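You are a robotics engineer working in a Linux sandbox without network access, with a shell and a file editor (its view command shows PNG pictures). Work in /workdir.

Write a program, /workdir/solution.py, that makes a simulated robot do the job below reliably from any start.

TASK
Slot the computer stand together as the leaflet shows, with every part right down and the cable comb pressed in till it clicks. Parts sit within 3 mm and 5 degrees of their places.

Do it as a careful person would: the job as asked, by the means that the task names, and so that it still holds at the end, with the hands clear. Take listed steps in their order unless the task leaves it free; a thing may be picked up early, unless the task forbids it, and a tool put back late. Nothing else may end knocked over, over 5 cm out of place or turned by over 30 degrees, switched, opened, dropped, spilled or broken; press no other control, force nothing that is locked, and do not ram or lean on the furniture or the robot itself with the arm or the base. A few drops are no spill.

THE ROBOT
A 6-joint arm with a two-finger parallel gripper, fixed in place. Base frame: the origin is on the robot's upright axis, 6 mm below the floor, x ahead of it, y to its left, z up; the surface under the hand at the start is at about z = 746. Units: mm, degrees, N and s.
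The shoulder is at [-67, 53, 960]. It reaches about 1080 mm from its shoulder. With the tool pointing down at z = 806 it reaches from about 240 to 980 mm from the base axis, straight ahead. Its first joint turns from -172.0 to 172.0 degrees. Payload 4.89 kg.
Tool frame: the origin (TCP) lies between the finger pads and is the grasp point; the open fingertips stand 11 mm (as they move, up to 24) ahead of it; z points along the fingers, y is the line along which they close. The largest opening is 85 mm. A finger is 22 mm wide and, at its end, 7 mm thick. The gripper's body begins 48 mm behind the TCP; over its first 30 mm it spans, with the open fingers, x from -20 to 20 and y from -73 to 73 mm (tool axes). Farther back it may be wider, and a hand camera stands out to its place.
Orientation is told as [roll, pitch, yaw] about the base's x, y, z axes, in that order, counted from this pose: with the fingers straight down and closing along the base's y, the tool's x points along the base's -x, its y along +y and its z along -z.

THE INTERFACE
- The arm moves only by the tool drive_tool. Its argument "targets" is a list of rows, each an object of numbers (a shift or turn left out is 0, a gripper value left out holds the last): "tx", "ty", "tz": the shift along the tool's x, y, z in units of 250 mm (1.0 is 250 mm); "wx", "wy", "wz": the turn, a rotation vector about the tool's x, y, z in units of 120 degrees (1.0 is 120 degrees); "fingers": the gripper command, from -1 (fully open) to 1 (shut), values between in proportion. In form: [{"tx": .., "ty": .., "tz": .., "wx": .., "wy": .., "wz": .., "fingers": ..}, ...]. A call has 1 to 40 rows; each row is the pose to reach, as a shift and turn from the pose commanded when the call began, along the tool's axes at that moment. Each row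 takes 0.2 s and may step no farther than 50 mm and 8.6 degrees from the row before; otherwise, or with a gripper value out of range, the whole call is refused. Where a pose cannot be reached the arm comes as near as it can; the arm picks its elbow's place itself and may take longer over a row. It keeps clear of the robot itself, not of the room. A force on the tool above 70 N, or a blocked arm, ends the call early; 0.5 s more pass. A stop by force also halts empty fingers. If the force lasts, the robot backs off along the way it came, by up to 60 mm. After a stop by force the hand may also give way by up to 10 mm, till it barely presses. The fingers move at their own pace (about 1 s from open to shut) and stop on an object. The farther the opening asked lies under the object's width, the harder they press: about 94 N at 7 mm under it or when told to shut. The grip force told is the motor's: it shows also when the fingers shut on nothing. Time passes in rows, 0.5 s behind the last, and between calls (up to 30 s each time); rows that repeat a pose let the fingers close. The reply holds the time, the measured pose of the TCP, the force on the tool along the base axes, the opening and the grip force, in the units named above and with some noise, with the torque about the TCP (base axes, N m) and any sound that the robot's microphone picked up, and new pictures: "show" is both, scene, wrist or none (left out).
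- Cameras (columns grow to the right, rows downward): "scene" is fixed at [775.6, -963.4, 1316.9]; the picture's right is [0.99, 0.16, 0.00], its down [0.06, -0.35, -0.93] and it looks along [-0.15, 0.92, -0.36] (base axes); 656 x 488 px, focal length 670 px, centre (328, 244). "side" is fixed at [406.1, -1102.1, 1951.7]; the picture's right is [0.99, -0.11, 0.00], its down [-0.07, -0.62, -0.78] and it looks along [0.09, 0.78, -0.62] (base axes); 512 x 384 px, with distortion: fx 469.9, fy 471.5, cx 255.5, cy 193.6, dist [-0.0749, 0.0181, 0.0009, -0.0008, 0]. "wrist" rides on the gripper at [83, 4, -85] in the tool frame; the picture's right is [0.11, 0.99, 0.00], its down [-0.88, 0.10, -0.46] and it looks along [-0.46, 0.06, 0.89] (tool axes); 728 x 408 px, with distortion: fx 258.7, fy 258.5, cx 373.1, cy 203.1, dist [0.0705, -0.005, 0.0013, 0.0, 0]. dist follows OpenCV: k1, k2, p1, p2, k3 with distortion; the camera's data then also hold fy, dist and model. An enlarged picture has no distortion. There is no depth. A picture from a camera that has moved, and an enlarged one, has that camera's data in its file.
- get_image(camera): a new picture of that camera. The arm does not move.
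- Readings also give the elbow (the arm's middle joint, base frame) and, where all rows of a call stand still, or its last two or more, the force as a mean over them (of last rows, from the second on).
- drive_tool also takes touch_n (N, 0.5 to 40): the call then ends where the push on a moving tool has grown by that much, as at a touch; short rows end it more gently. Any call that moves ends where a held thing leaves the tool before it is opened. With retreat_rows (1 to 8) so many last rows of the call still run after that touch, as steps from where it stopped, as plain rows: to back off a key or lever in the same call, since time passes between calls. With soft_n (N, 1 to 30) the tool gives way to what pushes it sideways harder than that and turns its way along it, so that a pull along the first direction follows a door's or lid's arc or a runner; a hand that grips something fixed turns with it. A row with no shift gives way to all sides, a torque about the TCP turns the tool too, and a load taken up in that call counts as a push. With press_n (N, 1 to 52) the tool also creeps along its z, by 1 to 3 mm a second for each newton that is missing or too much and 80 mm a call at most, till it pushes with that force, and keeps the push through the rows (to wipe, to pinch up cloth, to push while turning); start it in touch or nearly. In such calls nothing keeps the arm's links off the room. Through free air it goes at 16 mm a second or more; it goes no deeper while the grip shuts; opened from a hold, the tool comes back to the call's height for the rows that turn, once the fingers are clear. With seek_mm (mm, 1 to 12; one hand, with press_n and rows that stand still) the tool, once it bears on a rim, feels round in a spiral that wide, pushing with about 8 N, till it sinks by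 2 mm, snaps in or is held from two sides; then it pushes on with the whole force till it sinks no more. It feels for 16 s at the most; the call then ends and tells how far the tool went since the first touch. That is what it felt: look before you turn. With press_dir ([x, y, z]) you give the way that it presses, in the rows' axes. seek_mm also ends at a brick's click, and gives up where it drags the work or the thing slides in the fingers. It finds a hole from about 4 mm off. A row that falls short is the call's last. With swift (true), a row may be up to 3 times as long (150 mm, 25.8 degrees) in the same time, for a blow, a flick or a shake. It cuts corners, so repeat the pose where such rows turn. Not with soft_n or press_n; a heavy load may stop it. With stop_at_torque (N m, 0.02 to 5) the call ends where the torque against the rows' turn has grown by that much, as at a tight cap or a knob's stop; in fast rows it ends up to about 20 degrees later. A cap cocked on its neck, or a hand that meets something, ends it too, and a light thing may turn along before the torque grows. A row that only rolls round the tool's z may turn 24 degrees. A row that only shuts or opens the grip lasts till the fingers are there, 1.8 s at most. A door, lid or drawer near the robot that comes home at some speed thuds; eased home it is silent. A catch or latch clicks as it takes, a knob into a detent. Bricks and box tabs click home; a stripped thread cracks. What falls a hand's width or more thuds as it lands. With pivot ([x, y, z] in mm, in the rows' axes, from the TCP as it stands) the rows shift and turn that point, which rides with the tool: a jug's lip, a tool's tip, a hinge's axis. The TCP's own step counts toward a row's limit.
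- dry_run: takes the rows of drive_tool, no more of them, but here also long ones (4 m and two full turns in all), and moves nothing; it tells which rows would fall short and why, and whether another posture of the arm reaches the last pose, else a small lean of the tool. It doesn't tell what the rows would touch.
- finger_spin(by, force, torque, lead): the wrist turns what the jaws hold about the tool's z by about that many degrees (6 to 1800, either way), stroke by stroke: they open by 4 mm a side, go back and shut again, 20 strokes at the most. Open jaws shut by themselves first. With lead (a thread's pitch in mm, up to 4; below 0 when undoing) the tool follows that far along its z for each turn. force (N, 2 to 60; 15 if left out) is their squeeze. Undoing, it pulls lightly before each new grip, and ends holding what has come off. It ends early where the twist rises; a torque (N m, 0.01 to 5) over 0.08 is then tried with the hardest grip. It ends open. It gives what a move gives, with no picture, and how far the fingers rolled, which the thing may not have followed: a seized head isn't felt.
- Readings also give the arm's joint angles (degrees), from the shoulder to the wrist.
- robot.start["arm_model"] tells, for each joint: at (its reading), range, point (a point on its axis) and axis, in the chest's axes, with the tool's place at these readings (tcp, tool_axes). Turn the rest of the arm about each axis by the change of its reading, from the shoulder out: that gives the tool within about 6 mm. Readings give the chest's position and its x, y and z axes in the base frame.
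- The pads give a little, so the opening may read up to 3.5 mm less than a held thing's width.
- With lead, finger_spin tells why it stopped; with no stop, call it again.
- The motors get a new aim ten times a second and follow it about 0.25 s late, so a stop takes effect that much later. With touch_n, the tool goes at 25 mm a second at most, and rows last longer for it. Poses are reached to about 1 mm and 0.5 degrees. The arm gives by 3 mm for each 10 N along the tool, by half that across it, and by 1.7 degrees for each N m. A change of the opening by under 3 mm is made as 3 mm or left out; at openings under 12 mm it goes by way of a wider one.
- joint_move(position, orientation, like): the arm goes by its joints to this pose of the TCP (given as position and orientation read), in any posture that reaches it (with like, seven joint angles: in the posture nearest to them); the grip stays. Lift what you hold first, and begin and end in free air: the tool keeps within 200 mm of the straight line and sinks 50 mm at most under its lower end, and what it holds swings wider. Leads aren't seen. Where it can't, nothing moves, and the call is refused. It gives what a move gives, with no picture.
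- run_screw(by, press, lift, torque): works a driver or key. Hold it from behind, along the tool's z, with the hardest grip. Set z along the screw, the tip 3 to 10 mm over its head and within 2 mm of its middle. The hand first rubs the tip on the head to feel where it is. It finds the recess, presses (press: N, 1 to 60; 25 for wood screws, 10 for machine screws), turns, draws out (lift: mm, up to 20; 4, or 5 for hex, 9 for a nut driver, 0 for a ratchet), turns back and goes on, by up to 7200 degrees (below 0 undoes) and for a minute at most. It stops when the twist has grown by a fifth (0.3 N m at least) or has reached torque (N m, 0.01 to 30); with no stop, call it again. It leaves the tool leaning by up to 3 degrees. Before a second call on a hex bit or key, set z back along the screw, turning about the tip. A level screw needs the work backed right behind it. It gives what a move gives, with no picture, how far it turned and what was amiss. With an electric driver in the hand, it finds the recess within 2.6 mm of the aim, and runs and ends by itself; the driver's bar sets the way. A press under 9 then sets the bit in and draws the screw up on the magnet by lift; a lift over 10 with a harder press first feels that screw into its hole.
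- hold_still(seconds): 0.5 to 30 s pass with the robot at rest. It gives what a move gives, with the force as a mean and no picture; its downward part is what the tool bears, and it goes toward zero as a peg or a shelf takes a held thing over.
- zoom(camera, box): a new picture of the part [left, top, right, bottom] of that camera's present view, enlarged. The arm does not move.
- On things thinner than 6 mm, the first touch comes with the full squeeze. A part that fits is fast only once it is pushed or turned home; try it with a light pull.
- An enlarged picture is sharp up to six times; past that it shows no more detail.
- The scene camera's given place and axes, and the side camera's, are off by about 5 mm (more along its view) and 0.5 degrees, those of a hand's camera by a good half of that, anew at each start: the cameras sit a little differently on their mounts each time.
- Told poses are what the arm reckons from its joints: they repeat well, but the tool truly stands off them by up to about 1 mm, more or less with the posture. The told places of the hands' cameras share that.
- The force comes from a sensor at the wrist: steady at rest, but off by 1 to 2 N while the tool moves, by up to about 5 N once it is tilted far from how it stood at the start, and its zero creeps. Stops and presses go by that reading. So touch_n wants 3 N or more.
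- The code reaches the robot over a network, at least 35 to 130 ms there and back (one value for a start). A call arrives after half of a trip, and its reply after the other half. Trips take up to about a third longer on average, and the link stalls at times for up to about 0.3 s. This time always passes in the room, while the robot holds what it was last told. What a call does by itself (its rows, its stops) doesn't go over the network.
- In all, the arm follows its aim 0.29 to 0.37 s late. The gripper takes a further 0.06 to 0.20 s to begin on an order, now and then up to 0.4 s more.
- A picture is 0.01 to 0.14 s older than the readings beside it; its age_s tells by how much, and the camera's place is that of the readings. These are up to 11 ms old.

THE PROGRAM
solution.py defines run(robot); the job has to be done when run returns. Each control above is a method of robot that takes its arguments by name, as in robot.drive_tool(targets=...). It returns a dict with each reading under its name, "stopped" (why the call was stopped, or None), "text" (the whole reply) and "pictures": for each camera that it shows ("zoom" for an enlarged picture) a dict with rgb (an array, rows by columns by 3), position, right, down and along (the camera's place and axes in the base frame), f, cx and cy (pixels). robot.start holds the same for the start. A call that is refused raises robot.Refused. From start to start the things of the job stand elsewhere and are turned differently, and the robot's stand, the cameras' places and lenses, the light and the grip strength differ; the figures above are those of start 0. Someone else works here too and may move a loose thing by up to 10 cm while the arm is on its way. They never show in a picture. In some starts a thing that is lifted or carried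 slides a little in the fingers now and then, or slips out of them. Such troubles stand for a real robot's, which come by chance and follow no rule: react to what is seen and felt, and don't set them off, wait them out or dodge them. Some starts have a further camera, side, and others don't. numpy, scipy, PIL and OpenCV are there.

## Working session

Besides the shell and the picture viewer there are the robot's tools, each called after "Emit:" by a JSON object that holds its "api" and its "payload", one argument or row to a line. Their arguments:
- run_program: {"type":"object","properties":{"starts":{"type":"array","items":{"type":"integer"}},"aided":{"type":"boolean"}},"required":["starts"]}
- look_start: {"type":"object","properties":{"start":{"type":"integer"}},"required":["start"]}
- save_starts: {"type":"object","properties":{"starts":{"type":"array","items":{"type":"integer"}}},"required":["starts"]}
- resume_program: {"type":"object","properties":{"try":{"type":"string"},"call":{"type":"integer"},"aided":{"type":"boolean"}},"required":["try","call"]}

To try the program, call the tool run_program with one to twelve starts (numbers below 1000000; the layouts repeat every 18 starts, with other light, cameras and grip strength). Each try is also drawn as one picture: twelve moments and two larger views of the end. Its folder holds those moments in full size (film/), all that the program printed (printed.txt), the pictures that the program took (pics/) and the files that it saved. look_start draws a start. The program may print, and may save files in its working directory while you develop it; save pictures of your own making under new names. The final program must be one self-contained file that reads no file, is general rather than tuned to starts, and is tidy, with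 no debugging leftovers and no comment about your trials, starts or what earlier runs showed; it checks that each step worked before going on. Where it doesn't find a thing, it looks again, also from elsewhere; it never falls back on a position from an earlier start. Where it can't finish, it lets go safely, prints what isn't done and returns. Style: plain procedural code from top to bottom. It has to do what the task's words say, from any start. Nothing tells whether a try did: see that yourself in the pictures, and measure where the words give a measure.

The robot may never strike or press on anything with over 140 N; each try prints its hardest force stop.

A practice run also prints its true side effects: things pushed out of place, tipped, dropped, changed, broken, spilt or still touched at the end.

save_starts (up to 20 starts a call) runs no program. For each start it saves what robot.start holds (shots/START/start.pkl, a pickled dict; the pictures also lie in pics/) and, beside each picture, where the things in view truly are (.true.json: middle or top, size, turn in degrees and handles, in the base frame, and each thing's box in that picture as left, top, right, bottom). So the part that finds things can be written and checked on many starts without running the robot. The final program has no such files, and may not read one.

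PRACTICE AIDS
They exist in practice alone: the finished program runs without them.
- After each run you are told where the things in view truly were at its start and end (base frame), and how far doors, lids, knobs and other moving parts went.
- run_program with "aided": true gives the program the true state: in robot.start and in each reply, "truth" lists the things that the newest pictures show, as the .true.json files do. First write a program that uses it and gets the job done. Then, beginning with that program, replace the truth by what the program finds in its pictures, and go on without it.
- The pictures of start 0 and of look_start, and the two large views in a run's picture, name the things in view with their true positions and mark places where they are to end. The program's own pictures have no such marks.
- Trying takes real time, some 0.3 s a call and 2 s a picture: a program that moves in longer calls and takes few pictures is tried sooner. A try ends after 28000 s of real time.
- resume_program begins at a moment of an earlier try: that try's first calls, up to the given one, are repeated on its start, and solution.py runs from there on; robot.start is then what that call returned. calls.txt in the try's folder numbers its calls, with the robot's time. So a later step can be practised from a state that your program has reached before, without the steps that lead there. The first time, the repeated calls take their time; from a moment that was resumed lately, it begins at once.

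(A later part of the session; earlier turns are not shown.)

```bash
cd /workdir && cat src/30_find.py src/40_move.py
```

```text
# ---------------------------------------------------------------- searching pictures for a thing

DIRECTIONS = 12
OUTLOOKS = unit(np.array([way for way in product(range(-3, 4), repeat=3) if max(np.abs(way)) == 3]))


def edge_maps(rgb, grain, gain=125):
    """For each direction, where the picture has an edge that runs that way."""
    level = np.log(rgb + 15 + 10 * grain)
    dx, dy = (cv2.Sobel(level, cv2.CV_32F, k, 1 - k, scale=gain) for k in (1, 0))
    edges = cv2.Canny(dx.astype(np.int16), dy.astype(np.int16), 22, 40, L2gradient=True) > 0
    rise = np.arctan2(2 * np.sum(dx * dy, axis=2), np.sum(dx * dx - dy * dy, axis=2)) / 2
    return np.uint8([edges & (np.abs(np.cos(rise - k * np.pi / DIRECTIONS)) < 0.27) for k in range(DIRECTIONS)])


def silhouette(view, things):
    """The pixels on and just around these things."""
    mask = np.zeros_like(view.filled)
    for thing in things:
        for hull in thing.shape.hulls:
            pixels, local, _ = project(view, to_room(thing, hull.points))
            if local[:, 2].max() > 20:
                outline = cv2.convexHull(pixels.astype(np.int32))
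                cv2.drawContours(cv2.fillConvexPoly(mask, outline, 1), [outline], 0, 1, 7)
    return mask > 0


def sight_of(view, colour):
    """What a view shows of things not yet known: how much of their colour each pixel has, and for each
    direction the pixels to the nearest edge that runs that way (-1 where nothing is seen).

    Edges of known things do not count, nor does what an earlier view from the same place showed already.
    """
    edges, shade, known = edge_maps(view.rgb, view.grain), tint(view, colour), np.zeros_like(view.filled)
    for thing in others(W.held):
        shown = edges_in_sight(thing, eye_of(view)[:3, 3], others(thing))
        (a, _, there), (b, _, _) = (project(view, to_room(thing, (thing.shape.points + side * thing.shape.span)[shown]))
                                    for side in (-0.6, 0.6))
        cv2.polylines(known, list(np.int32(np.stack([a, b], axis=1)[there] + 0.5)), False, 1, 2)
    edges[:, known > 0] = 0
    if view.earlier:
        ground = apply(view.hand.T, list(product((-200, 50), (-200, 200), [view.hand.T[2, 3] - W.table])))
        warp = cv2.getPerspectiveTransform(*(np.float32(project(each, ground)[0]) for each in (view.earlier, view)))
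        old = cv2.warpPerspective(view.earlier.rgb, warp, known.shape[::-1], borderMode=cv2.BORDER_REPLICATE)
        edges[np.array([cv2.dilate(each, np.ones((3, 3))) for each in edge_maps(old, view.grain, 190)]) > 0] = 0
        ratio = np.log((view.rgb + 20) / (old + 20))
        ratio -= np.median(ratio[::4, ::4], axis=(0, 1))
        light = ratio.mean(2)
        change = 12 * norm(ratio - light[..., None]) + 5 * np.maximum(light, -0.2 - light).clip(0) - 0.4
        shade = cv2.erode(change, np.ones((3, 3))).clip(0, 1) * shade
    seen = (view.filled > 0) & ~silhouette(view, [view.hand])
    distances = [np.where(seen, cv2.distanceTransform(1 - each, cv2.DIST_L2, 3).clip(0, 999), -1) for each in edges]
    return view, shade, np.array(distances, np.float16)


def tint(view, colour):
    """How much of this colour each pixel has; about 0 where there is none, and 1 or more on the thing."""
    level = np.percentile(view.rgb[::4, ::4], 40 if colour == 'white' else 70)
    r, g, b = np.log((view.rgb + 8) / (level + 8)).transpose(2, 0, 1)
    if colour == 'wood':
        return (5 * (r - b - 0.1)).clip(0, 1)
    if colour == 'white':
        return (2 * np.minimum(r, b)).clip(0, 3)
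    if colour == 'orange':
        return (2 * (1.4 * r - b - 0.65)).clip(0, 3)
    if colour == 'teal':
        return (2.5 * (g - r - 0.2)).clip(0, 3)
    # Unlike a shadow on the table or on wood, a black thing has the hue of the black gripper.
    dark = (-2.5 * np.maximum(np.maximum(r, g), b)).clip(0, 1.5)
    r, g, b = r - W.black[0], g - W.black[1], b - W.black[2]
    return dark / (1 + ((r - b - 0.05) / 0.24) ** 4 + ((g - (r + b) / 2) / 0.1) ** 4)


def gripper_colour(views):
    pixels = [view.rgb[cv2.erode(silhouette(view, [view.hand]) * view.filled, np.ones((25, 25))) > 0]
              for view in views]
    return np.log(np.median(np.concatenate(pixels), axis=0) + 8)


def rests_of(model):
    """The poses in which a model lies still on the plane z = 0, with its middle over the origin."""
    planes = np.unique(ConvexHull(np.concatenate([h.points for h in model.hulls])).equations.round(5), axis=0)
    centre = np.average([hull.points.mean(0) for hull in model.hulls], 0, [h.volume for h in model.hulls])
    rests = []
    for *down, offset in planes:
        T = pose(z=-offset, roll=heading((-down[2], -down[1])), pitch=np.degrees(np.arcsin(down[0])))
        ring = apply(T, centre) * [1, 1, 0] + np.array(list(product((-2, 2), (-2, 2), [0])))
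        if gap_to([planes], apply(inv(T), ring)).max() < 0.01:
            rests.append(pose(*-apply(T, model.middle)[:2]) @ T)
    return rests


def coarse_scores(model, turns, middles, floors, sights, tolerance, count):
    """How well the model's edges and colour show at each pose: scaled axes, middle and height of its floor."""
    chosen = np.flatnonzero(~model.hole | (model is SHAPES['foot']))
    chosen = chosen[np.linspace(0, len(chosen) - 1, count).astype(int)]
    offsets, along = model.points[chosen] - model.middle, model.along[chosen]
    above = turns[:, 2] @ offsets.T > (floors - middles[:, 2] - 2)[:, None]
    total, contrast, weight = np.zeros((3, len(middles)))
    blockers = [thing for thing in others(W.held) if not is_plate(thing)]
    for view, colour, distances in sights:
        eye, lens, centre = eye_of(view), np.float32(view.K.diagonal()[:2]), np.float32(view.K[:2, 2])
        local = np.float32(apply(inv(eye), middles))
        there = np.all(np.abs(local[:, :2]) < local[:, 2:] * centre / lens + 0.7 * model.radius, axis=1)
        there[there] = ~hidden(middles[there], eye[:3, 3], blockers, 0)
        axes, local = np.float32(eye[:3, :3].T @ turns[there]).swapaxes(1, 2), local[there, None]
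        spokes, runs = np.float32(offsets) @ axes, np.float32(along) @ axes
        depth = np.maximum((local + spokes)[..., 2:], 20)
        slopes = (local + spokes)[..., :2] / depth
        runs, spokes = (lens * (way[..., :2] - slopes * way[..., 2:]) / depth for way in (runs, spokes))
        pixels = slopes * lens + centre
        direction = np.rint(np.arctan2(runs[..., 1], runs[..., 0]) * (DIRECTIONS / np.pi)).astype(int)
        distance = distances[(direction % DIRECTIONS, *pixel_index(view, pixels))]
        toward = -np.sum(axes * local, axis=2)
        front1, front2 = (toward @ face[chosen].T > np.sum(offsets * face[chosen], axis=1)
                          for face in (model.face1, model.face2))
        shown = (front1 ^ front2 if model.rounded else front1 | front2) & (distance >= 0) & above[there]
        shown &= ~model.covered[:, chosen][np.argmax(toward @ OUTLOOKS.T, axis=1)]
        near = shown * np.minimum(1, 12 * model.radius / norm(local)) ** 2
        total[there] += np.sum(near / (1 + (distance / (0.7 + tolerance * lens[0] / depth[..., 0])) ** 2), axis=1)
        weight[there] += near.sum(1)
        if model.colour != 'wood':
            inner, outer = (colour[pixel_index(view, pixels + part * spokes / model.radius ** 0.5)]
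                            for part in (-1.7, 1.7))
            contrast[there] += np.sum(near * (inner - outer), axis=1)
    weight += 0.1 * count
    return total / weight * (np.tanh(1.5 * contrast / weight) if model.colour != 'wood' else 1)


def lies_of(kind, any_face=False):
    """The ways a thing may lie: its pose on what bears it, and the height of that over the table."""
    rests = rests_of(SHAPES[kind])
    if any_face:
        rests = [T for T in rests if apply(T, SHAPES[kind].middle)[2] < 25 or lean_of(T) < 1]
        rests = [T for T in rests if kind == 'cheek' or min(T[2, :2]) > -0.01]
        heights = {'rail': (4, 17, 35, 60, 85, 110), 'cheek': (0, 17, 35)}
        lies = list(product(rests, heights.get(kind, (0, BOARD_HEIGHT, RACK_HEIGHT))))
    else:
        heights = {'foot': [0], 'rack': [0], 'leaflet': [0], 'cheek': [], 'rail': [BOARD_HEIGHT]}
        lies = list(product([pose(z=-SHAPES[kind].skin[:, 2].min())], heights.get(kind, [0, RACK_HEIGHT])))
    return lies + [(pose(), RACK_HEIGHT)] * (kind in ('cheek', 'stop', 'pad'))


def plate_gaps(places):
    """How far each place is, seen from above, outside the foot and the rack."""
    gaps = np.full(len(places), 1000.0)
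    for thing in W.things:
        if is_plate(thing):
            local = np.abs(to_model(thing, places)) - thing.shape.skin.max(0)
            gaps = np.minimum(gaps, local[:, :2].max(1))
    return gaps


def seeds_for(kind, sights, grid, lies, anywhere):
    """Rows of a middle, a lie and the colour seen there, where the thing could be."""
    model, seeds = SHAPES[kind], []
    heights = np.array([apply(T, model.middle)[2] + support for T, support in lies]) * W.scale
    for level in np.unique(np.round(heights / 8)):
        places, total, weight = grid + [0, 0, 8 * level], 0.25 * (kind == 'leaflet'), 0.3
        for view, colour, distances in sights:
            pixels, _, there = project(view, places)
            there &= distances[(0, *pixel_index(view, pixels))] >= 0
            total, weight = total + there * colour[pixel_index(view, pixels)].clip(0, 1.5), weight + there
        share = total / weight
        likely = np.flatnonzero(share > 0.25)
        for thing in others(W.held):
            likely = likely[gap_to(thing.shape.solids, to_model(thing, places[likely])) > -4]
        for lie in np.flatnonzero(np.round(heights / 8) == level):
            outward = 1 if lies[lie][1] == RACK_HEIGHT else -1
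            borne = likely[(outward * plate_gaps(places[likely]) < 5) | anywhere]
            seeds.append(np.c_[grid[borne] + [0, 0, heights[lie]], [lie] * len(borne), share[borne]])
    return np.concatenate(seeds)


def overlaps(guess):
    """Whether a guess lies in the table or in a known thing of its kind."""
    model = guess.shape
    core = to_room(guess, model.middle + 0.6 * (model.skin - model.middle))
    return clearance(core, [thing for thing in others(guess) if thing.kind == guess.kind]) < -1


def search(kind, views, centre, radius, count, any_face=False, any_scale=False, apart=25.0):
    """The likeliest poses for a thing of this kind within the radius, as things with a score and a scale."""
    model, lies, random = SHAPES[kind], lies_of(kind, any_face), W.random
    step, alone = min(max(model.radius / 20, 4), radius / 8), thing_at(kind, pose())
    model.covered = np.array([hidden(to_room(alone, model.points), 1000 * way, [alone], -1) for way in OUTLOOKS])
    sights = [sight_of(view, model.colour) for view in views]
    grid = np.array(list(product(*[np.arange(-radius, radius, step)] * 2, [0.0])))
    grid = grid[norm(grid) < radius] + [*centre[:2], W.table]
    seeds = seeds_for(kind, sights, grid[in_zone(grid)], lies, any_face) if views else []
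    if not len(seeds):
        return []
    size = min(100000 if any_scale or any_face else 60000, int(len(seeds) * model.radius / 2))
    seeds = random.choice(seeds, size, p=seeds[:, 4] ** 3 / np.sum(seeds[:, 4] ** 3))
    scales = (0.88, 1.12) if any_scale else (W.scale, W.scale)
    # A guess: its middle, yaw, scale, lie and tilt. The best of each neighbourhood breeds the next round.
    propped = any_face and model.radius > 50
    tilts = random.normal(size=(size, 2)) * propped * np.minimum(seeds[:, 2:3] - W.table, 60) / 3
    guesses = np.c_[seeds[:, :3], random.uniform(0, 360, size), random.uniform(*scales, size), seeds[:, 3], tilts]
    spread = step * np.array([1, 1, 1 if any_scale or propped else 0.1, 70 / model.radius, 0.005, 0,
                              0.7 * propped, 0.7 * propped])
    for part, points, cells in ((1, 40, 600), (0.7, 80, 200), (0.5, 120, 80), (0.3, 160, 40), (0.2, 160, 40)):
        guesses[:, 4] = guesses[:, 4].clip(*scales)
        turns = Rotation.from_euler('zxy', guesses[:, [3, 6, 7]], degrees=True).as_matrix()
        turns = turns @ np.array([T[:3, :3] for T, _ in lies])[guesses[:, 5].astype(int)]
        floors = W.table + W.scale * np.array([-99 if propped else support or -99 for _, support in lies])[guesses[:, 5].astype(int)]
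        scores = np.concatenate([
            coarse_scores(model, turns[some] * guesses[some, 4, None, None], guesses[some, :3], floors[some],
                          sights, part * step, points)
            for some in np.array_split(np.arange(len(guesses)), len(guesses) // 2000 + 1)])
        order = np.argsort(-scores)
        cell = np.round(guesses[order][:, [0, 1, 3, 5]] / [3 * step, 3 * step, 30, 1])
        kept = order[np.sort(np.unique(cell, axis=0, return_index=True)[1])[:cells]]
        best, children = guesses[kept], np.repeat(guesses[kept], int(300 / cells ** 0.5), axis=0)
        guesses = np.r_[best, children + random.normal(size=children.shape) * spread * part * 0.7]
    found = []
    for guess, turn, score in zip(best, turns[kept], scores[kept]):
        thing = thing_at(kind, pose(*guess[:3] - guess[4] * turn @ model.middle))
        thing.T[:3, :3], thing.guess, thing.score = turn, guess, score
        if not any(norm(other.guess[:2] - guess[:2]) < apart if apart else other.guess[5] == guess[5]
                   and abs(wrap(2 * (other.guess[3] - guess[3]))) < 40 for other in found) and not overlaps(thing):
            found.append(thing)
    return found[:count]


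# ---------------------------------------------------------------- moving

def take_readings(reply):
    W.tool = pose(*reply['position'], *reply['orientation']) @ FINGERS_DOWN
    W.opening, W.force = reply['gripper_width'], np.array(reply['wrist_force'])
    for line in reply['text'].splitlines():
        if line.startswith('heard'):
            W.sounds += re.findall('snap|click|pop', line)
    return reply


def begin(robot):
    start, arm = robot.start, robot.start['arm_model']
    W.robot, W.things, W.spots, W.sounds, W.survey = robot, [], [], [], []
    W.foot = W.zone = W.held = W.grip = W.lost_at = None
    W.scale, W.table, W.room, W.random = 1.0, 741.0, 85.0, np.random.default_rng(0)
    W.pushes = W.pushes_checked = 0
    W.camera_error = {camera: np.eye(4) for camera in start['pictures']}
    take_readings(start)
    W.aim, W.tare = W.tool, W.force
    W.mount = inv(W.tool) @ told_pose(start['pictures']['wrist'])
    joints, axes = np.array(arm['point']), np.array(arm['axis'])
    W.shoulder = joints[0] + start['chest position']
    W.arm_length = sum(norm(np.cross(joints[k + 1] - joints[k], axes[1])) for k in (2, 3))
    W.side_step = (joints[6] - joints[0]) @ axes[1]
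    W.link_length = abs((joints[6] - joints[5]) @ axes[5])
    W.hand_length = (arm['tcp'] - joints[5]) @ axes[6]


def posture(T):
    """For a pose of the tool: the first and last joints' angles, the arm's stretch, the wrist's housings."""
    wrist = T[:3, 3] - W.hand_length * T[:3, 2] - W.shoulder
    first = np.arctan2(wrist[1], wrist[0]) - np.arcsin(min(W.side_step / norm(wrist[:2]), 1))
    sideways = np.array([-np.sin(first), np.cos(first), 0])
    knuckle = wrist - W.link_length * unit(np.cross(T[:3, 2], sideways))
    return SimpleNamespace(first=np.degrees(first), last=heading(sideways @ T[:3, 1::-1]),
                           stretch=norm(knuckle - W.side_step * sideways),
                           housings=W.shoulder + [knuckle, knuckle - W.side_step * sideways])


def in_reach(T):
    """Whether the arm can take this pose with its wrist over the work area."""
    arm = posture(T)
    return (200 < arm.stretch < W.arm_length - 6 and abs(arm.last) < 170
            and in_zone(apply(T, (0, 0, -W.hand_length)), near=1000))


def clearance(points, obstacles, floor=True):
    """The least gap between these points and the obstacles or the table, up to 40 mm."""
    least = min(40.0, points[:, 2].min() - W.table) if floor else 40.0
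    for thing in obstacles:
        near = points[norm(points - middle_of(thing)) < thing.shape.radius + 50]
        if len(near):
            doubt = 8 * (thing.kind == 'leaflet')
            least = min(least, gap_to(thing.shape.solids, to_model(thing, near)).min() - doubt)
    return least


def hand_points(T, opening):
    """Points on the hand and the wrist."""
    ball = 60 * unit(np.array(list(product((-1, 0, 1), repeat=3))))
    return np.concatenate([apply(T, hand_at(T, opening).shape.skin), *(posture(T).housings[:, None] + ball)])


def loaded_points(T, opening):
    """Points on the hand, the wrist and what the hand holds."""
    load = [apply(T @ W.grip, W.held.shape.skin * W.scale)] if W.held else []
    return np.concatenate([hand_points(T, opening), *load])


def in_zone(places, near=380):
    """Whether places lie over the work area, which stretches to the left and right of the foot."""
    if W.zone is None:
        return np.ones(np.shape(places)[:-1], bool)
    ahead, aside, _ = apply(inv(W.zone), places).T
    return np.maximum(ahead / 380, -ahead / near) ** 4 + (aside / 560) ** 4 < 1


def is_free(T, gap=20.0):
    """Whether the hand can go to this pose with room to spare."""
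    points = loaded_points(T, W.opening)
    return in_reach(T) and points[:, 2].min() > W.table + 60 and clearance(points, others(W.held)) > gap


def way_out(points, obstacles, directions=(), gap=1.2):
    """The shortest shift, along one of these directions, after which the points can rise freely; or None."""
    points = points[points[:, 2] < W.table + 150]
    column = np.arange(12, 125, 14)[:, None, None] * [0, 0, 1]
    directions = list(directions) or [np.zeros(3)]
    for distance in range(0, 160, 8):
        for way in directions:
            if all(clearance(points + distance * way + up, obstacles, floor=False) > gap for up in column):
                return distance * way
        directions = [way for way in directions
                      if way.any() and clearance(points + (distance + 8) * way, obstacles, floor=False) > gap]


def yaw_of(T):
    """The tool's turn about the vertical, apart from its lean."""
    R = (T @ FINGERS_DOWN)[:3, :3]
    return heading((R[0, 0] + R[1, 1], R[1, 0] - R[0, 1]))


def way_between(A, B, stride):
    """Poses along the straight way from A to B, within reach, turning the way round that the wrist allows."""
    turn, a, b = wrap(yaw_of(B) - yaw_of(A)), posture(A), posture(B)
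    turn += 360 * round((wrap(b.first - a.first) - b.last + a.last - turn) / 360)
    start, end = (step_between(np.eye(4), T @ FINGERS_DOWN @ pose(yaw=-yaw_of(T))) for T in (A, B))
    count = int(max(norm((end - start)[:3]) / stride, abs(turn) / 7.5 + norm((end - start)[3:]) / 5)) + 1
    way = []
    for part in np.arange(1, count + 1) / count:
        T = from_step(start + part * (end - start)) @ pose(yaw=yaw_of(A) + part * turn) @ FINGERS_DOWN
        beyond = posture(T).stretch - max(W.arm_length - 6, a.stretch, b.stretch)
        within = min(420, norm(A[:2, 3]), norm(B[:2, 3])) - norm(T[:2, 3]) - 1
        T[:2, 3] += (max(within, 0) - 1.1 * max(beyond, 0)) * unit(T[:2, 3] - W.shoulder[:2])
        way += [T] if max(beyond, within) <= 0 else [between((way or [A])[-1], T), T]
    return way


def between(A, B):
    return A @ from_step(step_between(A, B) / 2)


def drive(way, opening=None, **options):
    """Send poses as rows; gives why they were stopped. Rows count from W.aim, the pose last commanded."""
    for first in range(0, len(way), 20):
        chunk = way[first:first + 20]
        steps = [step_between(W.aim, T) / np.repeat([250, 120], 3) for T in chunk]
        rows = [dict(zip(('tx', 'ty', 'tz', 'wx', 'wy', 'wz'), step.tolist())) for step in steps]
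        if opening is not None:
            rows[0]['fingers'] = float(np.clip(1 - opening / 42.5, -1, 1))
        reply = take_readings(W.robot.drive_tool(targets=rows, **options))
        W.aim = W.tool if 'out of reach' in reply['text'] else chunk[-1]
        stopped = reply['stopped'] or ('out of reach' if norm(step_between(W.aim, chunk[-1])) > 4 else None)
        if stopped:
            on_line = 'touch_n' in options and 'line' in stopped
            W.aim = raised(W.aim, W.tool[2, 3] - W.aim[2, 3]) if on_line else W.tool
        if W.held:
            W.held.T = W.tool @ W.grip
            if 'left the tool' in (stopped or '') or W.opening < 4:
                lose(W.held)
                raise Setback('it slipped out of the fingers')
        if stopped:
            return stopped


def move(*stations, stride=30.0, opening=None, **options):
    """Go through the stations in straight lines."""
    way = [T for A, B in zip((W.aim,) + stations, stations) for T in way_between(A, B, stride)]
    return drive(way, opening, **options)


def set_fingers(opening):
    drive([W.aim], opening)


def travel(goal, opening=None):
    """Go up, across and down to the goal, high enough for the hand and its load to clear all things."""
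    stations, apart = [goal], step_between(W.aim, goal)
    if norm(goal[:2, 3] - W.aim[:2, 3]) > 8 or norm(apart[3:]) > 5:
        for height in min(W.aim[2, 3], goal[2, 3]) + np.arange(0, 400, 15):
            ends = [raised(T, max(0, height - T[2, 3])) for T in (W.aim, goal)]
            swept = np.concatenate([loaded_points(T, max(W.opening, opening or 0))[k % 3::3]
                                    for k, T in enumerate([ends[0]] + way_between(*ends, 15.0))])
            if swept[:, 2].min() > W.table + 65 and clearance(swept, others(W.held)) > 18:
                break
        for T in ends:
            T[:2, 3] -= 1.2 * max(posture(T).stretch - W.arm_length + 4, 0) * unit(T[:2, 3] - W.shoulder[:2])
        stations = [ends[0], ends[0], ends[1], ends[1], goal]
    play = np.repeat([0.65, 0.35], 3)
    for way in (stations, [goal]):
        stopped = move(*way, goal, goal, opening=opening)
        W.aim, W.tare = W.tool @ from_step(step_between(W.tool, W.aim).clip(-play, play)), W.force
        if stopped or norm(W.tool[:3, 3] - goal[:3, 3]) < 1.5:
            break
    if stopped or norm(W.tool[:3, 3] - goal[:3, 3]) > 5:
        raise Setback('the arm was stopped on its way')


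def viewpoint(target, distance, yaw, slant=15.0, roll=0.0, pitch=0.0):
    """The tool's pose that has the target at this distance from the camera, slant degrees off its z."""
    T = pose(*target, roll, pitch, yaw) @ FINGERS_DOWN
    back = distance * np.array([np.sin(np.radians(slant)), 0, -np.cos(np.radians(slant))])
    return T @ pose(*(back - W.mount[:3, 3]))
```

```bash
cd /workdir && cat src/50_look.py
```

```text
# ---------------------------------------------------------------- finding the things

def wide_views(poses):
    """A whole picture from each pose, or from a free place higher up and nearer to the robot."""
    views = []
    for T in poses:
        for back in range(0, 200, 20):
            station = pose(*-back * unit(T[:2, 3]), 0.6 * back) @ T
            if is_free(station, 30):
                travel(station, None if W.held else 85)
                views.append(wide_view())
                break
    return views


def ring(radius, height, bearings, turn=0.0):
    return [pose(yaw=bearing) @ pose(radius, 0, W.table + height, yaw=turn) @ FINGERS_DOWN
            for bearing in bearings]


def poses_around(place, distance):
    place = [*place[:2], W.table]
    return [viewpoint(place, distance, heading(place) + turn, 22) for turn in (-110, 0, 110)]


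def look_at(thing, opening=None, distance=None):
    """Enlarged pictures of a thing from two sides from which it is in plain sight, side by side."""
    middle, large = middle_of(thing), is_large(thing)
    points = to_room(thing, thing.shape.skin[::7])
    points = points[points[:, 2] >= middle[2]]
    outward = pose(*middle, yaw=heading(middle))
    options, leans = [], (42, 55) if large and abs(thing.T[2, 0]) > 0.7 else (0, 15, 30, 42)
    for turn, (slant, side), lean in product(range(-150, 181, 30), ((5, 50), (24, 0), (5, -50)), leans):
        T = viewpoint(middle, distance or (230 if large else 200), yaw_of(W.aim) + turn, slant) @ pose(y=side)
        T = outward @ pose(pitch=-lean) @ inv(outward) @ T
        if in_reach(T):
            eye = (T @ W.mount)[:3, 3]
            cost = abs(turn) / 150 + abs(posture(T).last) / 300 + lean / 30
            ray = unit((eye - middle) @ thing.T[:3, :3] * [0.3 if thing.kind == 'rail' else 1, 1, 1])
            options.append((cost + 5 * hidden(points, eye, others(thing), 0).mean(), T, ray))
    views, rays = [], []
    for _, T, ray in sorted(options, key=lambda option: option[0]):
        if len(rays) < 2 and all(ray @ other < 0.94 for other in rays) and is_free(T):
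            travel(T, opening)
            views.append(close_views(thing, 2 if large else 1) + ([wide_view()] if thing.base else []))
            rays.append(ray)
    return views


def best_fit(guesses, views, reach, **freedom):
    """Of several guesses at one thing, the one that matches best once it is fitted."""
    for guess in guesses:
        fit(guess, views, level_freedom(guess, **freedom), reach)
    return max(guesses, key=lambda guess: guess.match + 0.3 * guess.score, default=None)


def foot_among(guesses, views):
    """The guess whose slots and socket show that it is the foot, turned the right way round."""
    feet = []
    for guess, turn in product(guesses, (0, 180)):
        foot, W.scale = thing_at('foot', guess.T @ pose(yaw=turn)), guess.guess[4]
        fit(foot, views, level_freedom(foot), 10, scale_freedom=0.05)
        feet.append((foot.match * foot.holes, foot, W.scale))
    merit, foot, W.scale = max(feet, key=lambda entry: entry[0], default=(0, None, W.scale))
    return foot if merit > 0.2 else None


def find_foot():
    """Find the foot and the leaflet from high above the place that the scene camera looks at."""
    scene = make_view(W.robot.start['pictures']['scene'], 'scene')
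    eye, ray = scene.told[:3, 3], scene.told[:3, 2]
    spot, views = eye + ray * (W.table - eye[2]) / ray[2], []
    for radius, height, turns in ((660, 390, (5, -15, -35)), (560, 340, (-55, -25, -5, 20)), (760, 300, (15, -5, -25))):
        views += wide_views(ring(radius, height, heading(spot) + np.array(turns)))
        guesses = []
        for W.table in W.table + np.array([-10, 10, 0]):
            guesses += search('foot', views, spot, 650, 3, any_scale=True)
        foot = foot_among(guesses, views)
        if foot:
            W.foot, W.things, W.table = foot, [foot], foot.T[2, 3] - FOOT_HEIGHT * W.scale
            guesses = search('leaflet', views + [scene], foot.T[:3, 3], 600, 3)
            W.zone = pose(*foot.T[:3, 3], yaw=heading(foot.T[:3, 3]))
            guesses = [guess for guess in guesses if guess.score > max(0.25, 0.8 * guesses[0].score)]
            W.things += [best_fit(guesses, views, 20, rise=0)] if guesses else []
            return
    raise Setback('the foot was not found')


def calibrate():
    """Fit the foot, the kit's scale and the hand camera's seat together, to pictures from many sides."""
    place, views = W.foot.T[:3, 3], []
    for distance, turn, roll, pitch in ((300, 0, 0, 0), (240, -80, 0, 0), (240, 70, 0, 0),
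                                        (240, 0, 20, 12), (240, 0, -20, -12), (170, 0, 0, 0)):
        T = viewpoint(place, distance, heading(place) + turn, 18, roll, pitch)
        T = next((T for T in (pose(*-back * unit(place[:2])) @ T for back in (0, 40, 80)) if is_free(T)), None)
        if T is not None:
            travel(T)
            views += close_views(W.foot, 2)
    for reach in (10, 5, 2):
        fit(W.foot, views, level_freedom(W.foot), reach, (4, 0.5), 0.05)
    if W.foot.match < 0.45:
        raise Setback('the foot could not be measured')
    W.table = W.foot.T[2, 3] - FOOT_HEIGHT * W.scale


def fit_foot(views, places=()):
    """Fit the foot with all that stands on it, near where it was or one of these poses; tells whether it shows."""
    old, parts = W.foot.T, [thing for thing in W.things if thing.base is W.foot and is_large(thing)]
    SHAPES['stand'] = foot_shape([to_model(W.foot, to_room(part, hull.points))
                                  for part in parts for hull in part.shape.hulls])
    guesses = [thing_at('stand', T @ pose(x, y)) for T, x, y in product([old, *places], (0, 4, -4), (0, 4, -4))]
    for guess in guesses:
        fit(guess, views, level_freedom(guess, 5, 0.1, 3), 3, blockers=others(W.foot, *parts))
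        guess.score = guess.match + 0.3 * (guess.holes + guess.ends) - 0.008 * min(8, norm((guess.T - old)[:2, 3]))
    stand = max(guesses, key=lambda guess: guess.score)
    if stand.match < 0.42:
        return False
    W.foot.T = stand.T
    fit(W.foot, views, level_freedom(W.foot, 0.3, 0.1, 0.2), 1.5)
    for thing in W.things:
        if thing.base:
            thing.T = W.foot.T @ inv(old) @ thing.T
    return True


def find_foot_again():
    """Find the foot after it has been pushed; it is taken to have turned by less than a right angle."""
    for distance in (340, 420):
        old, known = W.foot.T, W.things
        views = wide_views(poses_around(old[:3, 3], distance))
        W.things = [thing for thing in others(W.foot) if not thing.base]
        guesses, W.things = search('foot', views, old[:3, 3], 160, 6), known
        places = [pose(*guess.T[:2, 3], old[2, 3], yaw=heading(guess.T[:2, 0] * (guess.T[:2, 0] @ old[:2, 0])))
                  for guess in guesses]
        if fit_foot(views, places) and fit_foot(sum(look_at(W.foot, distance=290), [])):
            return
    raise Setback('the foot was lost')


def likeliest(kind, views, centre, radius, any_face):
    """Guesses at things of this kind that are not yet known, the best first."""
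    guesses = search(kind, views, centre, radius, KIT[kind] + 3, any_face)
    if SHAPES[kind].colour != 'wood':
        return [guess for guess in guesses if guess.score > max(0.12, 0.5 * guesses[0].score)][:4]
    best_fit(guesses, views, 6, rise=5 if any_face else 0.3, tip=5 * any_face)
    guesses = [guess for guess in guesses if guess.score + guess.match / 3 > 0.5]
    return sorted(guesses, key=lambda guess: -guess.score - guess.match / 3 - guess.ends / 2 * (kind == 'rail'))[:4]


def survey(turn=0.0):
    """Pictures of all the table that is in reach."""
    bearing = heading(W.foot.T[:3, 3])
    return wide_views(ring(510, 270, bearing + np.linspace(-32, 34, 4), turn)
                      + ring(790, 270, bearing + np.linspace(32, -32, 6), turn))


def take_stock():
    views = W.survey = survey()
    W.black = gripper_colour(views)
    for thing in others(W.foot):
        thing.T[2, 3] = W.table
        fit(thing, views, level_freedom(thing, rise=0), 12)
    for kind in KIT:
        for guess in likeliest(kind, views, W.foot.T[:3, 3], 700, False):
            if len(loose_parts(kind)) < KIT[kind] and not overlaps(guess):
                W.things.append(guess)
    # The pictures are kept, with the parts painted out, to tell later what has changed.
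    for view in views:
        view.rgb[silhouette(view, [thing for thing in W.things if thing.kind in HOLDS])] = 255, 0, 255
    # Between the large things there is surely table, and between the rails their board.
    outline, board = (ConvexHull(np.concatenate([to_room(thing, thing.shape.points)[:, :2] for thing in things]))
                      for things in (filter(is_large, W.things), loose_parts('rail') or [W.foot]))
    grid = np.array(list(product(*map(np.arange, outline.min_bound, outline.max_bound, (25, 25)), [W.table])))
    W.spots, W.board = grid[gap_to([outline.equations], grid[:, :2]) < -30], board.equations


def loose_parts(kind):
    return [thing for thing in W.things if thing.kind == kind and not thing.base]


def fitted_parts(kind):
    return [thing for thing in W.things if thing.kind == kind and thing.base]


def lose(part):
    """Strike a part that is no longer where it was thought to be, and remember that place."""
    W.things, W.lost_at = others(part), middle_of(part)
    W.held = None if W.held is part else W.held


def levelled(thing):
    """A copy of the thing, with the axis that is nearest to the vertical set upright."""
    up = thing.T[2, :3]
    axis = np.sign(up) * (np.abs(up) == np.abs(up).max())
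    return turned(thing, np.degrees(np.arccos(min(axis @ up, 1))) * unit(np.cross(axis, up)))


def measure(part):
    """Look closely at a loose part, to see exactly how it lies; tells whether it is there."""
    views, large = sum(look_at(part, 50), []), is_large(part)
    known, W.things = W.things, others(part)
    if large:
        shifts = range(-30, 31, 10) if part.kind == 'rail' else [0]
        guesses = [thing_at(part.kind, part.T @ pose(x=shift)) for shift in shifts]
    else:
        guesses = search(part.kind, views, middle_of(part), 25, 8, True, apart=0)
        guesses = [guess for guess in guesses if guess.score > 0.15]
    for guess in guesses:
        tip = 3 * (np.abs(guess.T[2, :3]).max() < 0.9999)
        fit(guess, views, level_freedom(guess, rise=10 if large else 1, tip=tip * large), 7 if large else 3)
    if guesses:
        best = max(guesses, key=lambda guess: guess.evidence)
        for roll in range(0, 360, 90 if part.kind == 'rail' else 360):
            guesses.append(turned(best, (roll, 0, 0)))
            fit(guesses[-1], views, level_freedom(guesses[-1], tip=10), 6)
            guesses.append(levelled(guesses[-1]))
            fit(guesses[-1], views, level_freedom(guesses[-1]), 4)
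    guesses = [guess for guess in guesses if guess.match > 0.6 and guess.ends > 0.4 and not overlaps(guess)]
    W.things = known
    if guesses:
        vars(part).update(vars(max(guesses, key=lambda guess: guess.evidence)))
    return bool(guesses)


def second_views(place=None):
    """New pictures from where the first survey took its own: all, or those that show this place."""
    views = []
    for earlier in W.survey:
        _, local, there = project(earlier, np.zeros(3) if place is None else np.r_[place[:2], W.table])
        if place is None or there and norm(local) < 650:
            travel(earlier.hand.T, 85)
            views.append(wide_view())
            views[-1].earlier = earlier
    return views


def searches(place):
    """Ever wider searches for a lost part: pictures, with the middle and the radius of what they cover."""
    if place is not None:
        yield second_views(place), place, 240
        yield wide_views(poses_around(place, 330)), place, 240
    yield second_views(), W.zone[:3, 3], 700
    for turn in (70, -70):
        yield survey(turn), W.zone[:3, 3], 700


def confirm(guess, checked):
    """Add a guess to the known things if a close look bears it out; no place is checked more than twice."""
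    if sum(norm(middle_of(guess) - middle) < 15 for middle in checked) >= 2:
        return False
    checked.append(middle_of(guess))
    if not measure(guess):
        return False
    W.things.append(guess)
    return True


def is_complete(kind):
    return sum(thing.kind == kind for thing in W.things) >= KIT[kind]


def recover(kind):
    """Find the parts of this kind that have gone astray, and those that a falling one may have hit."""
    place, W.lost_at, checked = W.lost_at, None, []
    if place is not None:
        W.things = others(*[part for part in loose_parts(kind)
                            if norm((middle_of(part) - place)[:2]) < 1.3 * part.shape.radius])
    for views, centre, radius in searches(place):
        while any(confirm(guess, checked) for guess in likeliest(kind, views, centre, radius, True)):
            if is_complete(kind):
                return


def fetch(kind, plain):
    """Find and measure a loose part. The nearest to the foot comes first: it may be in the way."""
    for _ in range(4):
        if not is_complete(kind):
            recover(kind)
        if not loose_parts(kind):
            break
        for part in sorted(loose_parts(kind), key=lambda part: (
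                plain and part.holes > 0.35, norm(middle_of(part) - W.foot.T[:3, 3]))):
            if not measure(part):
                lose(part)
                break
            if not (plain and part.holes > 0.35):
                return part
        else:
            W.things = others(*loose_parts(kind))
    raise GiveUp('it was not found')
```

```bash
cd /workdir && cat src/60_hold.py
```

```text
# ---------------------------------------------------------------- taking hold

# Where the fingers can close on each part: the point between them, the roll and yaw that turn the
# closing line from the part's y, the width there, and a cost. A rail is held off its middle, so that
# the hand's camera sees its end.
HOLDS = {
    'comb': [((0, 0, 15), 0, 0, 18, 0), ((0, 0, 15), 0, 90, 32, 1)],
    'stop': [((0, 0, 18), 0, 0, 20, 0), ((0, 0, 18), 0, 90, 24, 0.3)],
    'pad': [((0, 0, 8.5), 0, 0, 20, 0), ((0, 0, 8.5), 0, 90, 32, 0.3)],
    'cheek': [((8, 0, 52), 0, 0, 9, 0), ((-25, 0, 48), 0, 0, 9, 1), ((0, 0, 15), 0, 0, 9, 3),
              ((-34, 0, 33), 90, 0, 66, 4), ((-88, 0, 23), 90, 0, 46, 8),
              ((85.2, 0, 85.5), 0, 90, 13.6, 6), ((85.2, 0, 88), 0, 90, 13.6, 6.5)],
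    'rail': [((x, 0, z), roll, 0, width, ((abs(x) - 45) / 30) ** 2) for x in (-117, -70, -45, 0, 45, 70, 117)
             for z, roll, width in ((-9, 0, 20), (-12, 90, 24))],
}


def grasps_of(part, twists=(0,)):
    """Ways to hold a part as it lies, the best first. G is the tool's pose in the part's axes.

    With a twist, the fingers close that many degrees askew of its faces.
    """
    grasps, sole = [], to_room(part, part.shape.skin)[:, 2].min()
    for (point, roll, yaw, width, cost), twist, tilt, flip in product(
            HOLDS[part.kind], twists, range(0, 360, 5), (0, 180)):
        G = from_step(np.r_[np.multiply(point, W.scale), twist * part.T[2, :3]]) @ pose(roll=roll, yaw=yaw)
        G = G @ pose(pitch=tilt) @ pose(yaw=flip) @ FINGERS_DOWN
        T, width = part.T @ G, width * W.scale
        if lean_of(T) < 113:
            continue
        blind = {'rail': point[0] * G[0, 0] <= 0, 'cheek': G[0, 0] > 0.5}.get(part.kind, False)
        cost += (180 - lean_of(T)) / 20 + 1.5 * blind + abs(twist) / 10
        cost -= 0.1 * point[0] * np.clip(part.T[2, 0], -0.3, 0.3) * (part.kind == 'rail')
        deepest = (T[2, 3] - sole - 1.8 - 11 * abs(T[2, 0])) / -T[2, 2]
        for depth, room in product({min(depth * W.scale, deepest) for depth in (6, 3, 0, -3, -6)}, (16, 8)):
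            if depth > -10:
                grasps.append(SimpleNamespace(
                    cost=cost + (6 - depth) / 6 + (16 - room) / 10, G=G @ pose(z=depth - fingertip(width)),
                    width=width, opening=min(width + room + abs(twist) / 3, 85), twist=twist))
    return sorted(grasps, key=lambda grasp: grasp.cost)


def grips_well(part, grasp):
    """Whether both pads bear on enough of the part, and the open hand is clear of it."""
    heights = fingertip(grasp.width) - np.arange(0.5, 30)
    face = np.array(list(product(np.arange(-10.5, 11), [grasp.width / 2 - 1.5], heights)))
    solids, hand = part.shape.solids, hand_at(grasp.G, grasp.opening).shape.skin
    areas = [np.sum(gap_to(solids, apply(grasp.G, face * [1, side, 1]) / W.scale) < 0) for side in (1, -1)]
    return min(areas) >= 28 and gap_to(solids, apply(grasp.G, hand) / W.scale).min() > 0.8


def crowding(part, T, openings, support=None, slanting=False):
    """A cost for how near the hand comes to other things at this pose; infinite where it cannot go.

    It comes from straight above or, slanting, the last stretch along its fingers.
    """
    if not (in_reach(T) and in_reach(raised(T, 60))):
        return np.inf
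    points = np.concatenate([hand_points(T, opening) for opening in openings])
    if clearance(points, others(part)) < 1.0:
        return np.inf
    shift = way_out(points, others(part), [-T[:3, 2]] * slanting)
    if shift is None or not in_reach(pose(*shift) @ T):
        return np.inf
    beside = [thing for thing in others(part, support) if not is_plate(thing)]
    return max(0, 7 - clearance(points, beside, floor=False)) / 2.5 + norm(shift) / 20


def way_to_draw_out(part, T):
    """The shift that takes a part, held at this pose, from under what is over it; or None."""
    lengthwise = part.T[:3, 0]
    points = np.r_[to_room(part, part.shape.skin), hand_points(T, 20)]
    return way_out(points + (0, 0, 3), others(part), [-T[:3, 2], lengthwise, -lengthwise], gap=-1.5)


def taking_cost(part, grasp):
    T = part.T @ grasp.G
    cost = crowding(part, T, (grasp.width, grasp.opening), slanting=True)
    if cost == np.inf or not grips_well(part, grasp) or not part.base and way_to_draw_out(part, T) is None:
        return np.inf
    return cost


def plan(part, goals, steepest, support=None, twists=(0,)):
    """The best grasp that takes the part from where it lies to one of the goals, with that goal's index."""
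    if not goals:
        return None
    best, least, upward = None, np.inf, np.array([goal[2, :3] for goal in goals])
    # A part that cannot be set upright yet is best left with its top toward the robot, and a rail on its end.
    merits = np.array([lean_of(goal) / 4 + 4 * abs(goal[:2, 2] @ unit(goal[:2, 3]) + 0.75)
                       - 14 * abs(goal[2, 0]) * (part.kind == 'rail') for goal in goals])
    options = []
    for grasp in grasps_of(part, twists):
        leans = np.degrees(np.arccos(np.clip(-upward @ grasp.G[:3, 2], -1, 1)))
        options.append((grasp.cost + merits + np.where(leans < steepest, leans / 15, np.inf), grasp))
    patience = 1500
    for costs, grasp in sorted(options, key=lambda option: option[0].min()):
        if costs.min() >= least or patience < 0:
            break
        costs += taking_cost(part, grasp) + abs(posture(part.T @ grasp.G).last) / 700
        for index in np.argsort(costs, kind='stable')[:60]:
            if costs[index] < least:
                T, patience = goals[index] @ grasp.G, patience - 1
                cost = costs[index] + crowding(part, T, (grasp.width, grasp.opening), support)
                if cost + abs(posture(T).last) / 700 < least:
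                    least, best, grasp.index = cost + abs(posture(T).last) / 700, grasp, index
                    patience = min(patience, 100)
    return best


def still_there(part, freedom):
    """Fit the part to a new look from where the hand is; tells whether it shows."""
    fit(part, close_views(part, 2 if is_large(part) else 1), freedom, 4)
    return part.match > 0.5 and part.ends > 0.35


def close_on(part, grasp):
    """Lower the open fingers round the part, and shut them."""
    T = part.T @ grasp.G
    shift = way_out(hand_points(T, grasp.opening), others(part), [-T[:3, 2]], gap=0)
    before = T if shift is None else pose(*shift) @ T
    travel(raised(before, 30))
    move(before, T, stride=4, touch_n=5)
    if norm((W.tool - T)[:3, 3]) > 4:
        move(raised(before, 10), stride=4)
        raise Setback('the fingers met something on the way down')
    move(W.aim)
    set_fingers(0)
    if not grasp.width - 4 < W.opening < grasp.width + 2.5 and not (grasp.twist and W.opening > 9):
        set_fingers(grasp.opening)
        move(before, stride=4)
        raise Setback('the fingers did not close on it')


def pick(part, grasp):
    """Take the part in the planned way, and lift it off what bears it."""
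    T, W.room = part.T @ grasp.G, grasp.opening
    shift = way_out(hand_points(T, grasp.opening), others(part), [-T[:3, 2]])
    out = way_to_draw_out(part, T)
    travel(raised(pose(*shift) @ T, 45), grasp.opening)
    if not shift.any() and not still_there(part, level_freedom(part, 3, 0, 1)):
        raise Setback('it has moved')
    close_on(part, grasp)
    # The fingers centre and square the part; along their faces it stays as it lay.
    left = step_between(W.tool, part.T @ grasp.G) * [1, 0, 1, 0, 1, 0]
    grip = from_step(left) @ inv(grasp.G)
    part.T = W.tool @ grip
    if part.kind == 'rail' and not still_there(part, level_freedom(part, 3, 1, 1)):
        raise Setback('it has moved')
    W.held, W.grip = part, grip
    way = [W.aim, raised(W.aim, 3), raised(pose(*out) @ W.aim, 3), raised(pose(*out) @ W.aim, 16)]
    move(*way[1:], way[-1], way[-1], stride=4)
    if (W.force - W.tare)[2] < -4.5:
        move(*way[2::-1], stride=4)
        W.held = None
        raise Setback('it is caught in something')


def measure_grip(part, goal):
    """See how the part sits in the fingers: it may have slid down, or swung too far to reach its goal."""
    large, old = is_large(part), W.grip
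    views = close_views(part, 2 if large else 1)
    move(W.aim)
    squeezed = np.abs(W.grip[1, :3]) > 0.7
    freedom = np.r_[np.where(squeezed, 1, (4 * large, 4 * large, 6)), 3 * (large and squeezed[0]), 0, 1]
    guesses = [thing_at(part.kind, raised(W.tool @ W.grip, -slide)) for slide in (0, 4, 8, 12, 16)]
    merits = [fit(guess, views, freedom, 3, blockers=others(part)) - 0.01 * k for k, guess in enumerate(guesses)]
    if max(merits) < 0.65:
        for swing, slide in product(range(-50, 51, 10), (0, 6)):
            pads = pose(z=fingertip(W.opening) - 8)
            guesses.append(thing_at(part.kind, raised(W.tool @ pads @ pose(pitch=swing) @ inv(pads) @ W.grip, -slide)))
            freedom = np.r_[np.where(squeezed, 1, 6), np.where(squeezed, 10, 1)]
            merits.append(fit(guesses[-1], views, freedom, 6, blockers=others(part)) - 0.1)
    if max(merits) > 0.5:
        part.T = guesses[np.argmax(merits)].T
        part.match, W.grip = max(merits), inv(W.tool) @ part.T
    if norm(step_between(old, W.grip)[3:]) > 5 and crowding(part, goal @ inv(W.grip), [W.room]) == np.inf:
        raise Setback('it has swung in the fingers')


def let_go():
    """Open the fingers a little and go up."""
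    W.held = None
    set_fingers(max(W.room, W.opening))
    move(raised(W.aim, 15), stride=8)
    move(raised(W.aim, 45), stride=20)


def is_open(points, obstacles, gap):
    """Whether these points keep this gap from the obstacles, also as they come down from above."""
    return clearance(points, obstacles, floor=False) > gap and way_out(points, obstacles, gap=gap) is not None


def ground_at(places):
    """The height of what would bear a part at each place; NaN near an edge."""
    plate, board = plate_gaps(places), gap_to([W.board], places[:, :2])
    return W.table + np.select([plate < -12, plate < 12, board < -5, board < 40],
                               [FOOT_HEIGHT * W.scale, np.nan, BOARD_HEIGHT, np.nan], 0)


def resting_places(part):
    """Poses in which the part can be set down, at least as upright as it is, with room around it."""
    rests = [T for T in rests_of(part.shape)
             if np.abs(T[2, int(part.kind == 'cheek'):3]).max() > 0.99 and lean_of(T) < lean_of(part.T) + 25]
    beside = [to_room(thing, thing.shape.skin) for thing in others(part) if not is_plate(thing)]
    nearest, places = KDTree(np.concatenate([[(0, 0, 0)], *beside])[:, :2]), []
    for rest, yaw in product(rests, np.arange(0, 360, 24) + W.random.uniform(0, 24)):
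        skin = apply(pose(yaw=yaw) @ rest, part.shape.skin * W.scale)
        shift = np.r_[-skin.mean(0)[:2], 3 - skin[:, 2].min()]
        outline = (skin + shift)[::len(skin) // 40] * [1, 1, 0]
        sole = W.spots[:, None] + outline * (0.8 if part.kind == 'cheek' and lean_of(rest) < 1 else 0.5)
        ground = ground_at(sole.reshape(-1, 3)).reshape(sole.shape[:2])
        room = nearest.query((W.spots[:, None] + outline)[..., :2], distance_upper_bound=70)[0].min(1)
        merit = np.minimum(room, 70) - np.abs(norm(W.spots[:, :2]) - 650) / 8 + W.random.uniform(0, 15, len(room))
        good, chosen = (np.ptp(ground, axis=1) == 0) & (room > 10), []
        for spot in np.c_[W.spots[:, :2], ground[:, 0]][good][np.argsort(-merit[good])]:
            if len(chosen) < 3 and all(norm(spot - other) > 100 for other in chosen):
                chosen += [spot] if is_open(skin + shift + spot, others(part), 2) else []
        places += [pose(*spot + shift, yaw=yaw) @ rest for spot in chosen]
    return places


def table_doubt(place):
    """How far a place is from where there is known to be table."""
    return norm((W.spots - place)[:, :2]).min()


def set_down(goal):
    """Lower the held part till it touches, and let it go."""
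    travel(raised(goal @ inv(W.grip), 30))
    measure_grip(W.held, goal)
    T = goal @ inv(W.grip)
    travel(raised(T, 12))
    move(raised(T, -14), stride=1.5, touch_n=4)
    W.held = None
    set_fingers(W.room)
    move(W.aim @ pose(z=-30), stride=5)
    let_go()


def put_aside():
    """Set the held part down where there is room, or else on whatever is under it."""
    for place in sorted(resting_places(W.held), key=lambda T: round(T[2, :3] @ W.grip[2, :3], 1)):
        if crowding(W.held, place @ inv(W.grip), (W.opening, W.room)) < np.inf:
            return set_down(place)
    move(raised(W.aim, W.table - W.aim[2, 3]), stride=4, touch_n=4)
    lose(W.held)
    let_go()


def ways_to_push(part):
    """Shifts by which the part can slide over the table, those that give the fingers most room first."""
    skin, grasps, options = to_room(part, part.shape.skin), grasps_of(part), []
    hands = [hand_points(part.T @ grasp.G, grasp.opening) for grasp in grasps[::len(grasps) // 50 + 1]]
    beside = [thing for thing in others(part) if not is_plate(thing) or thing.T[2, 3] > skin[:, 2].min() + 5]
    lengthwise = heading(part.T[:3, int(abs(part.T[2, 0]) > 0.7)])
    for yaw in range(0, 360, 90 if is_large(part) else 30):
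        for distance in (12, 24, 36, 48, 60):
            shift = pose(yaw=lengthwise + yaw)[:3, 0] * distance
            now, then = (table_doubt(middle_of(part) + by) for by in (0, shift))
            if clearance(skin + shift + (0, 0, 3), beside, floor=False) < -1.5 or then > max(now, 30):
                break
            room = sorted(min(10, clearance(hand[hand[:, 2] < W.table + 150] + shift, beside, floor=False))
                          for hand in hands)
            options.append((np.mean(room[-5:]) + np.mean(room) / 3 + W.random.uniform(0, 1), shift))
    return [shift for _, shift in sorted(options, key=lambda option: -option[0])]


def nudge(part):
    """With shut fingers, push a part that cannot be gripped to where it has more room."""
    skin, middle = to_room(part, part.shape.skin), middle_of(part)
    for shift in ways_to_push(part):
        way = unit(shift)
        behind = (middle - skin) @ way
        sole = skin[behind > behind.max() - 15, 2].min() if is_large(part) else skin[:, 2].min()
        for lean in np.linspace(0, 65, 120):
            T = from_step(np.r_[middle, lean * unit(W.random.normal(size=2)), 0])
            T = T @ pose(yaw=heading(way) + 90 * W.random.integers(4) + lean * W.random.normal() / 3) @ FINGERS_DOWN
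            tip = apply(T, list(product((-11, 11), (-7, 7), fingertip(0) - np.array([0, 12]))))
            T = pose(*-way[:2] * (behind.max() + 3 + np.max((tip - middle) @ way)), sole + 4 - tip[:, 2].min()) @ T
            end, points = pose(*shift + 3 * way) @ T, hand_points(T, 0)
            if (crowding(None, T, [0], slanting=True) < np.inf and in_reach(end)
                    and all(clearance(points + k * way, others(part)) > 1 for k in np.arange(3, norm(shift) + 4, 6))):
                before = pose(*way_out(points, W.things, [-T[:3, 2]])) @ T
                travel(raised(before, 30), 0)
                if not move(before, T, stride=4, touch_n=5):
                    move(end, stride=4, touch_n=5)
                    part.T = pose(*way * max(0, (W.tool - T)[:3, 3] @ way - 3)) @ part.T
                    move(T, stride=8)
                move(before, raised(before, 30), stride=8)
                return
    raise Setback('there is no way to take hold of it')


def turn_up(part):
    """Lay a part down so that it is easier to put in."""
    places = resting_places(part)
    grasp = plan(part, places, 64)
    if not grasp and not is_large(part):
        grasp = plan(part, places, 64, twists=(12, -12, 24, -24, 36, -36))
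    if not grasp:
        return nudge(part)
    pick(part, grasp)
    set_down(places[grasp.index])
```

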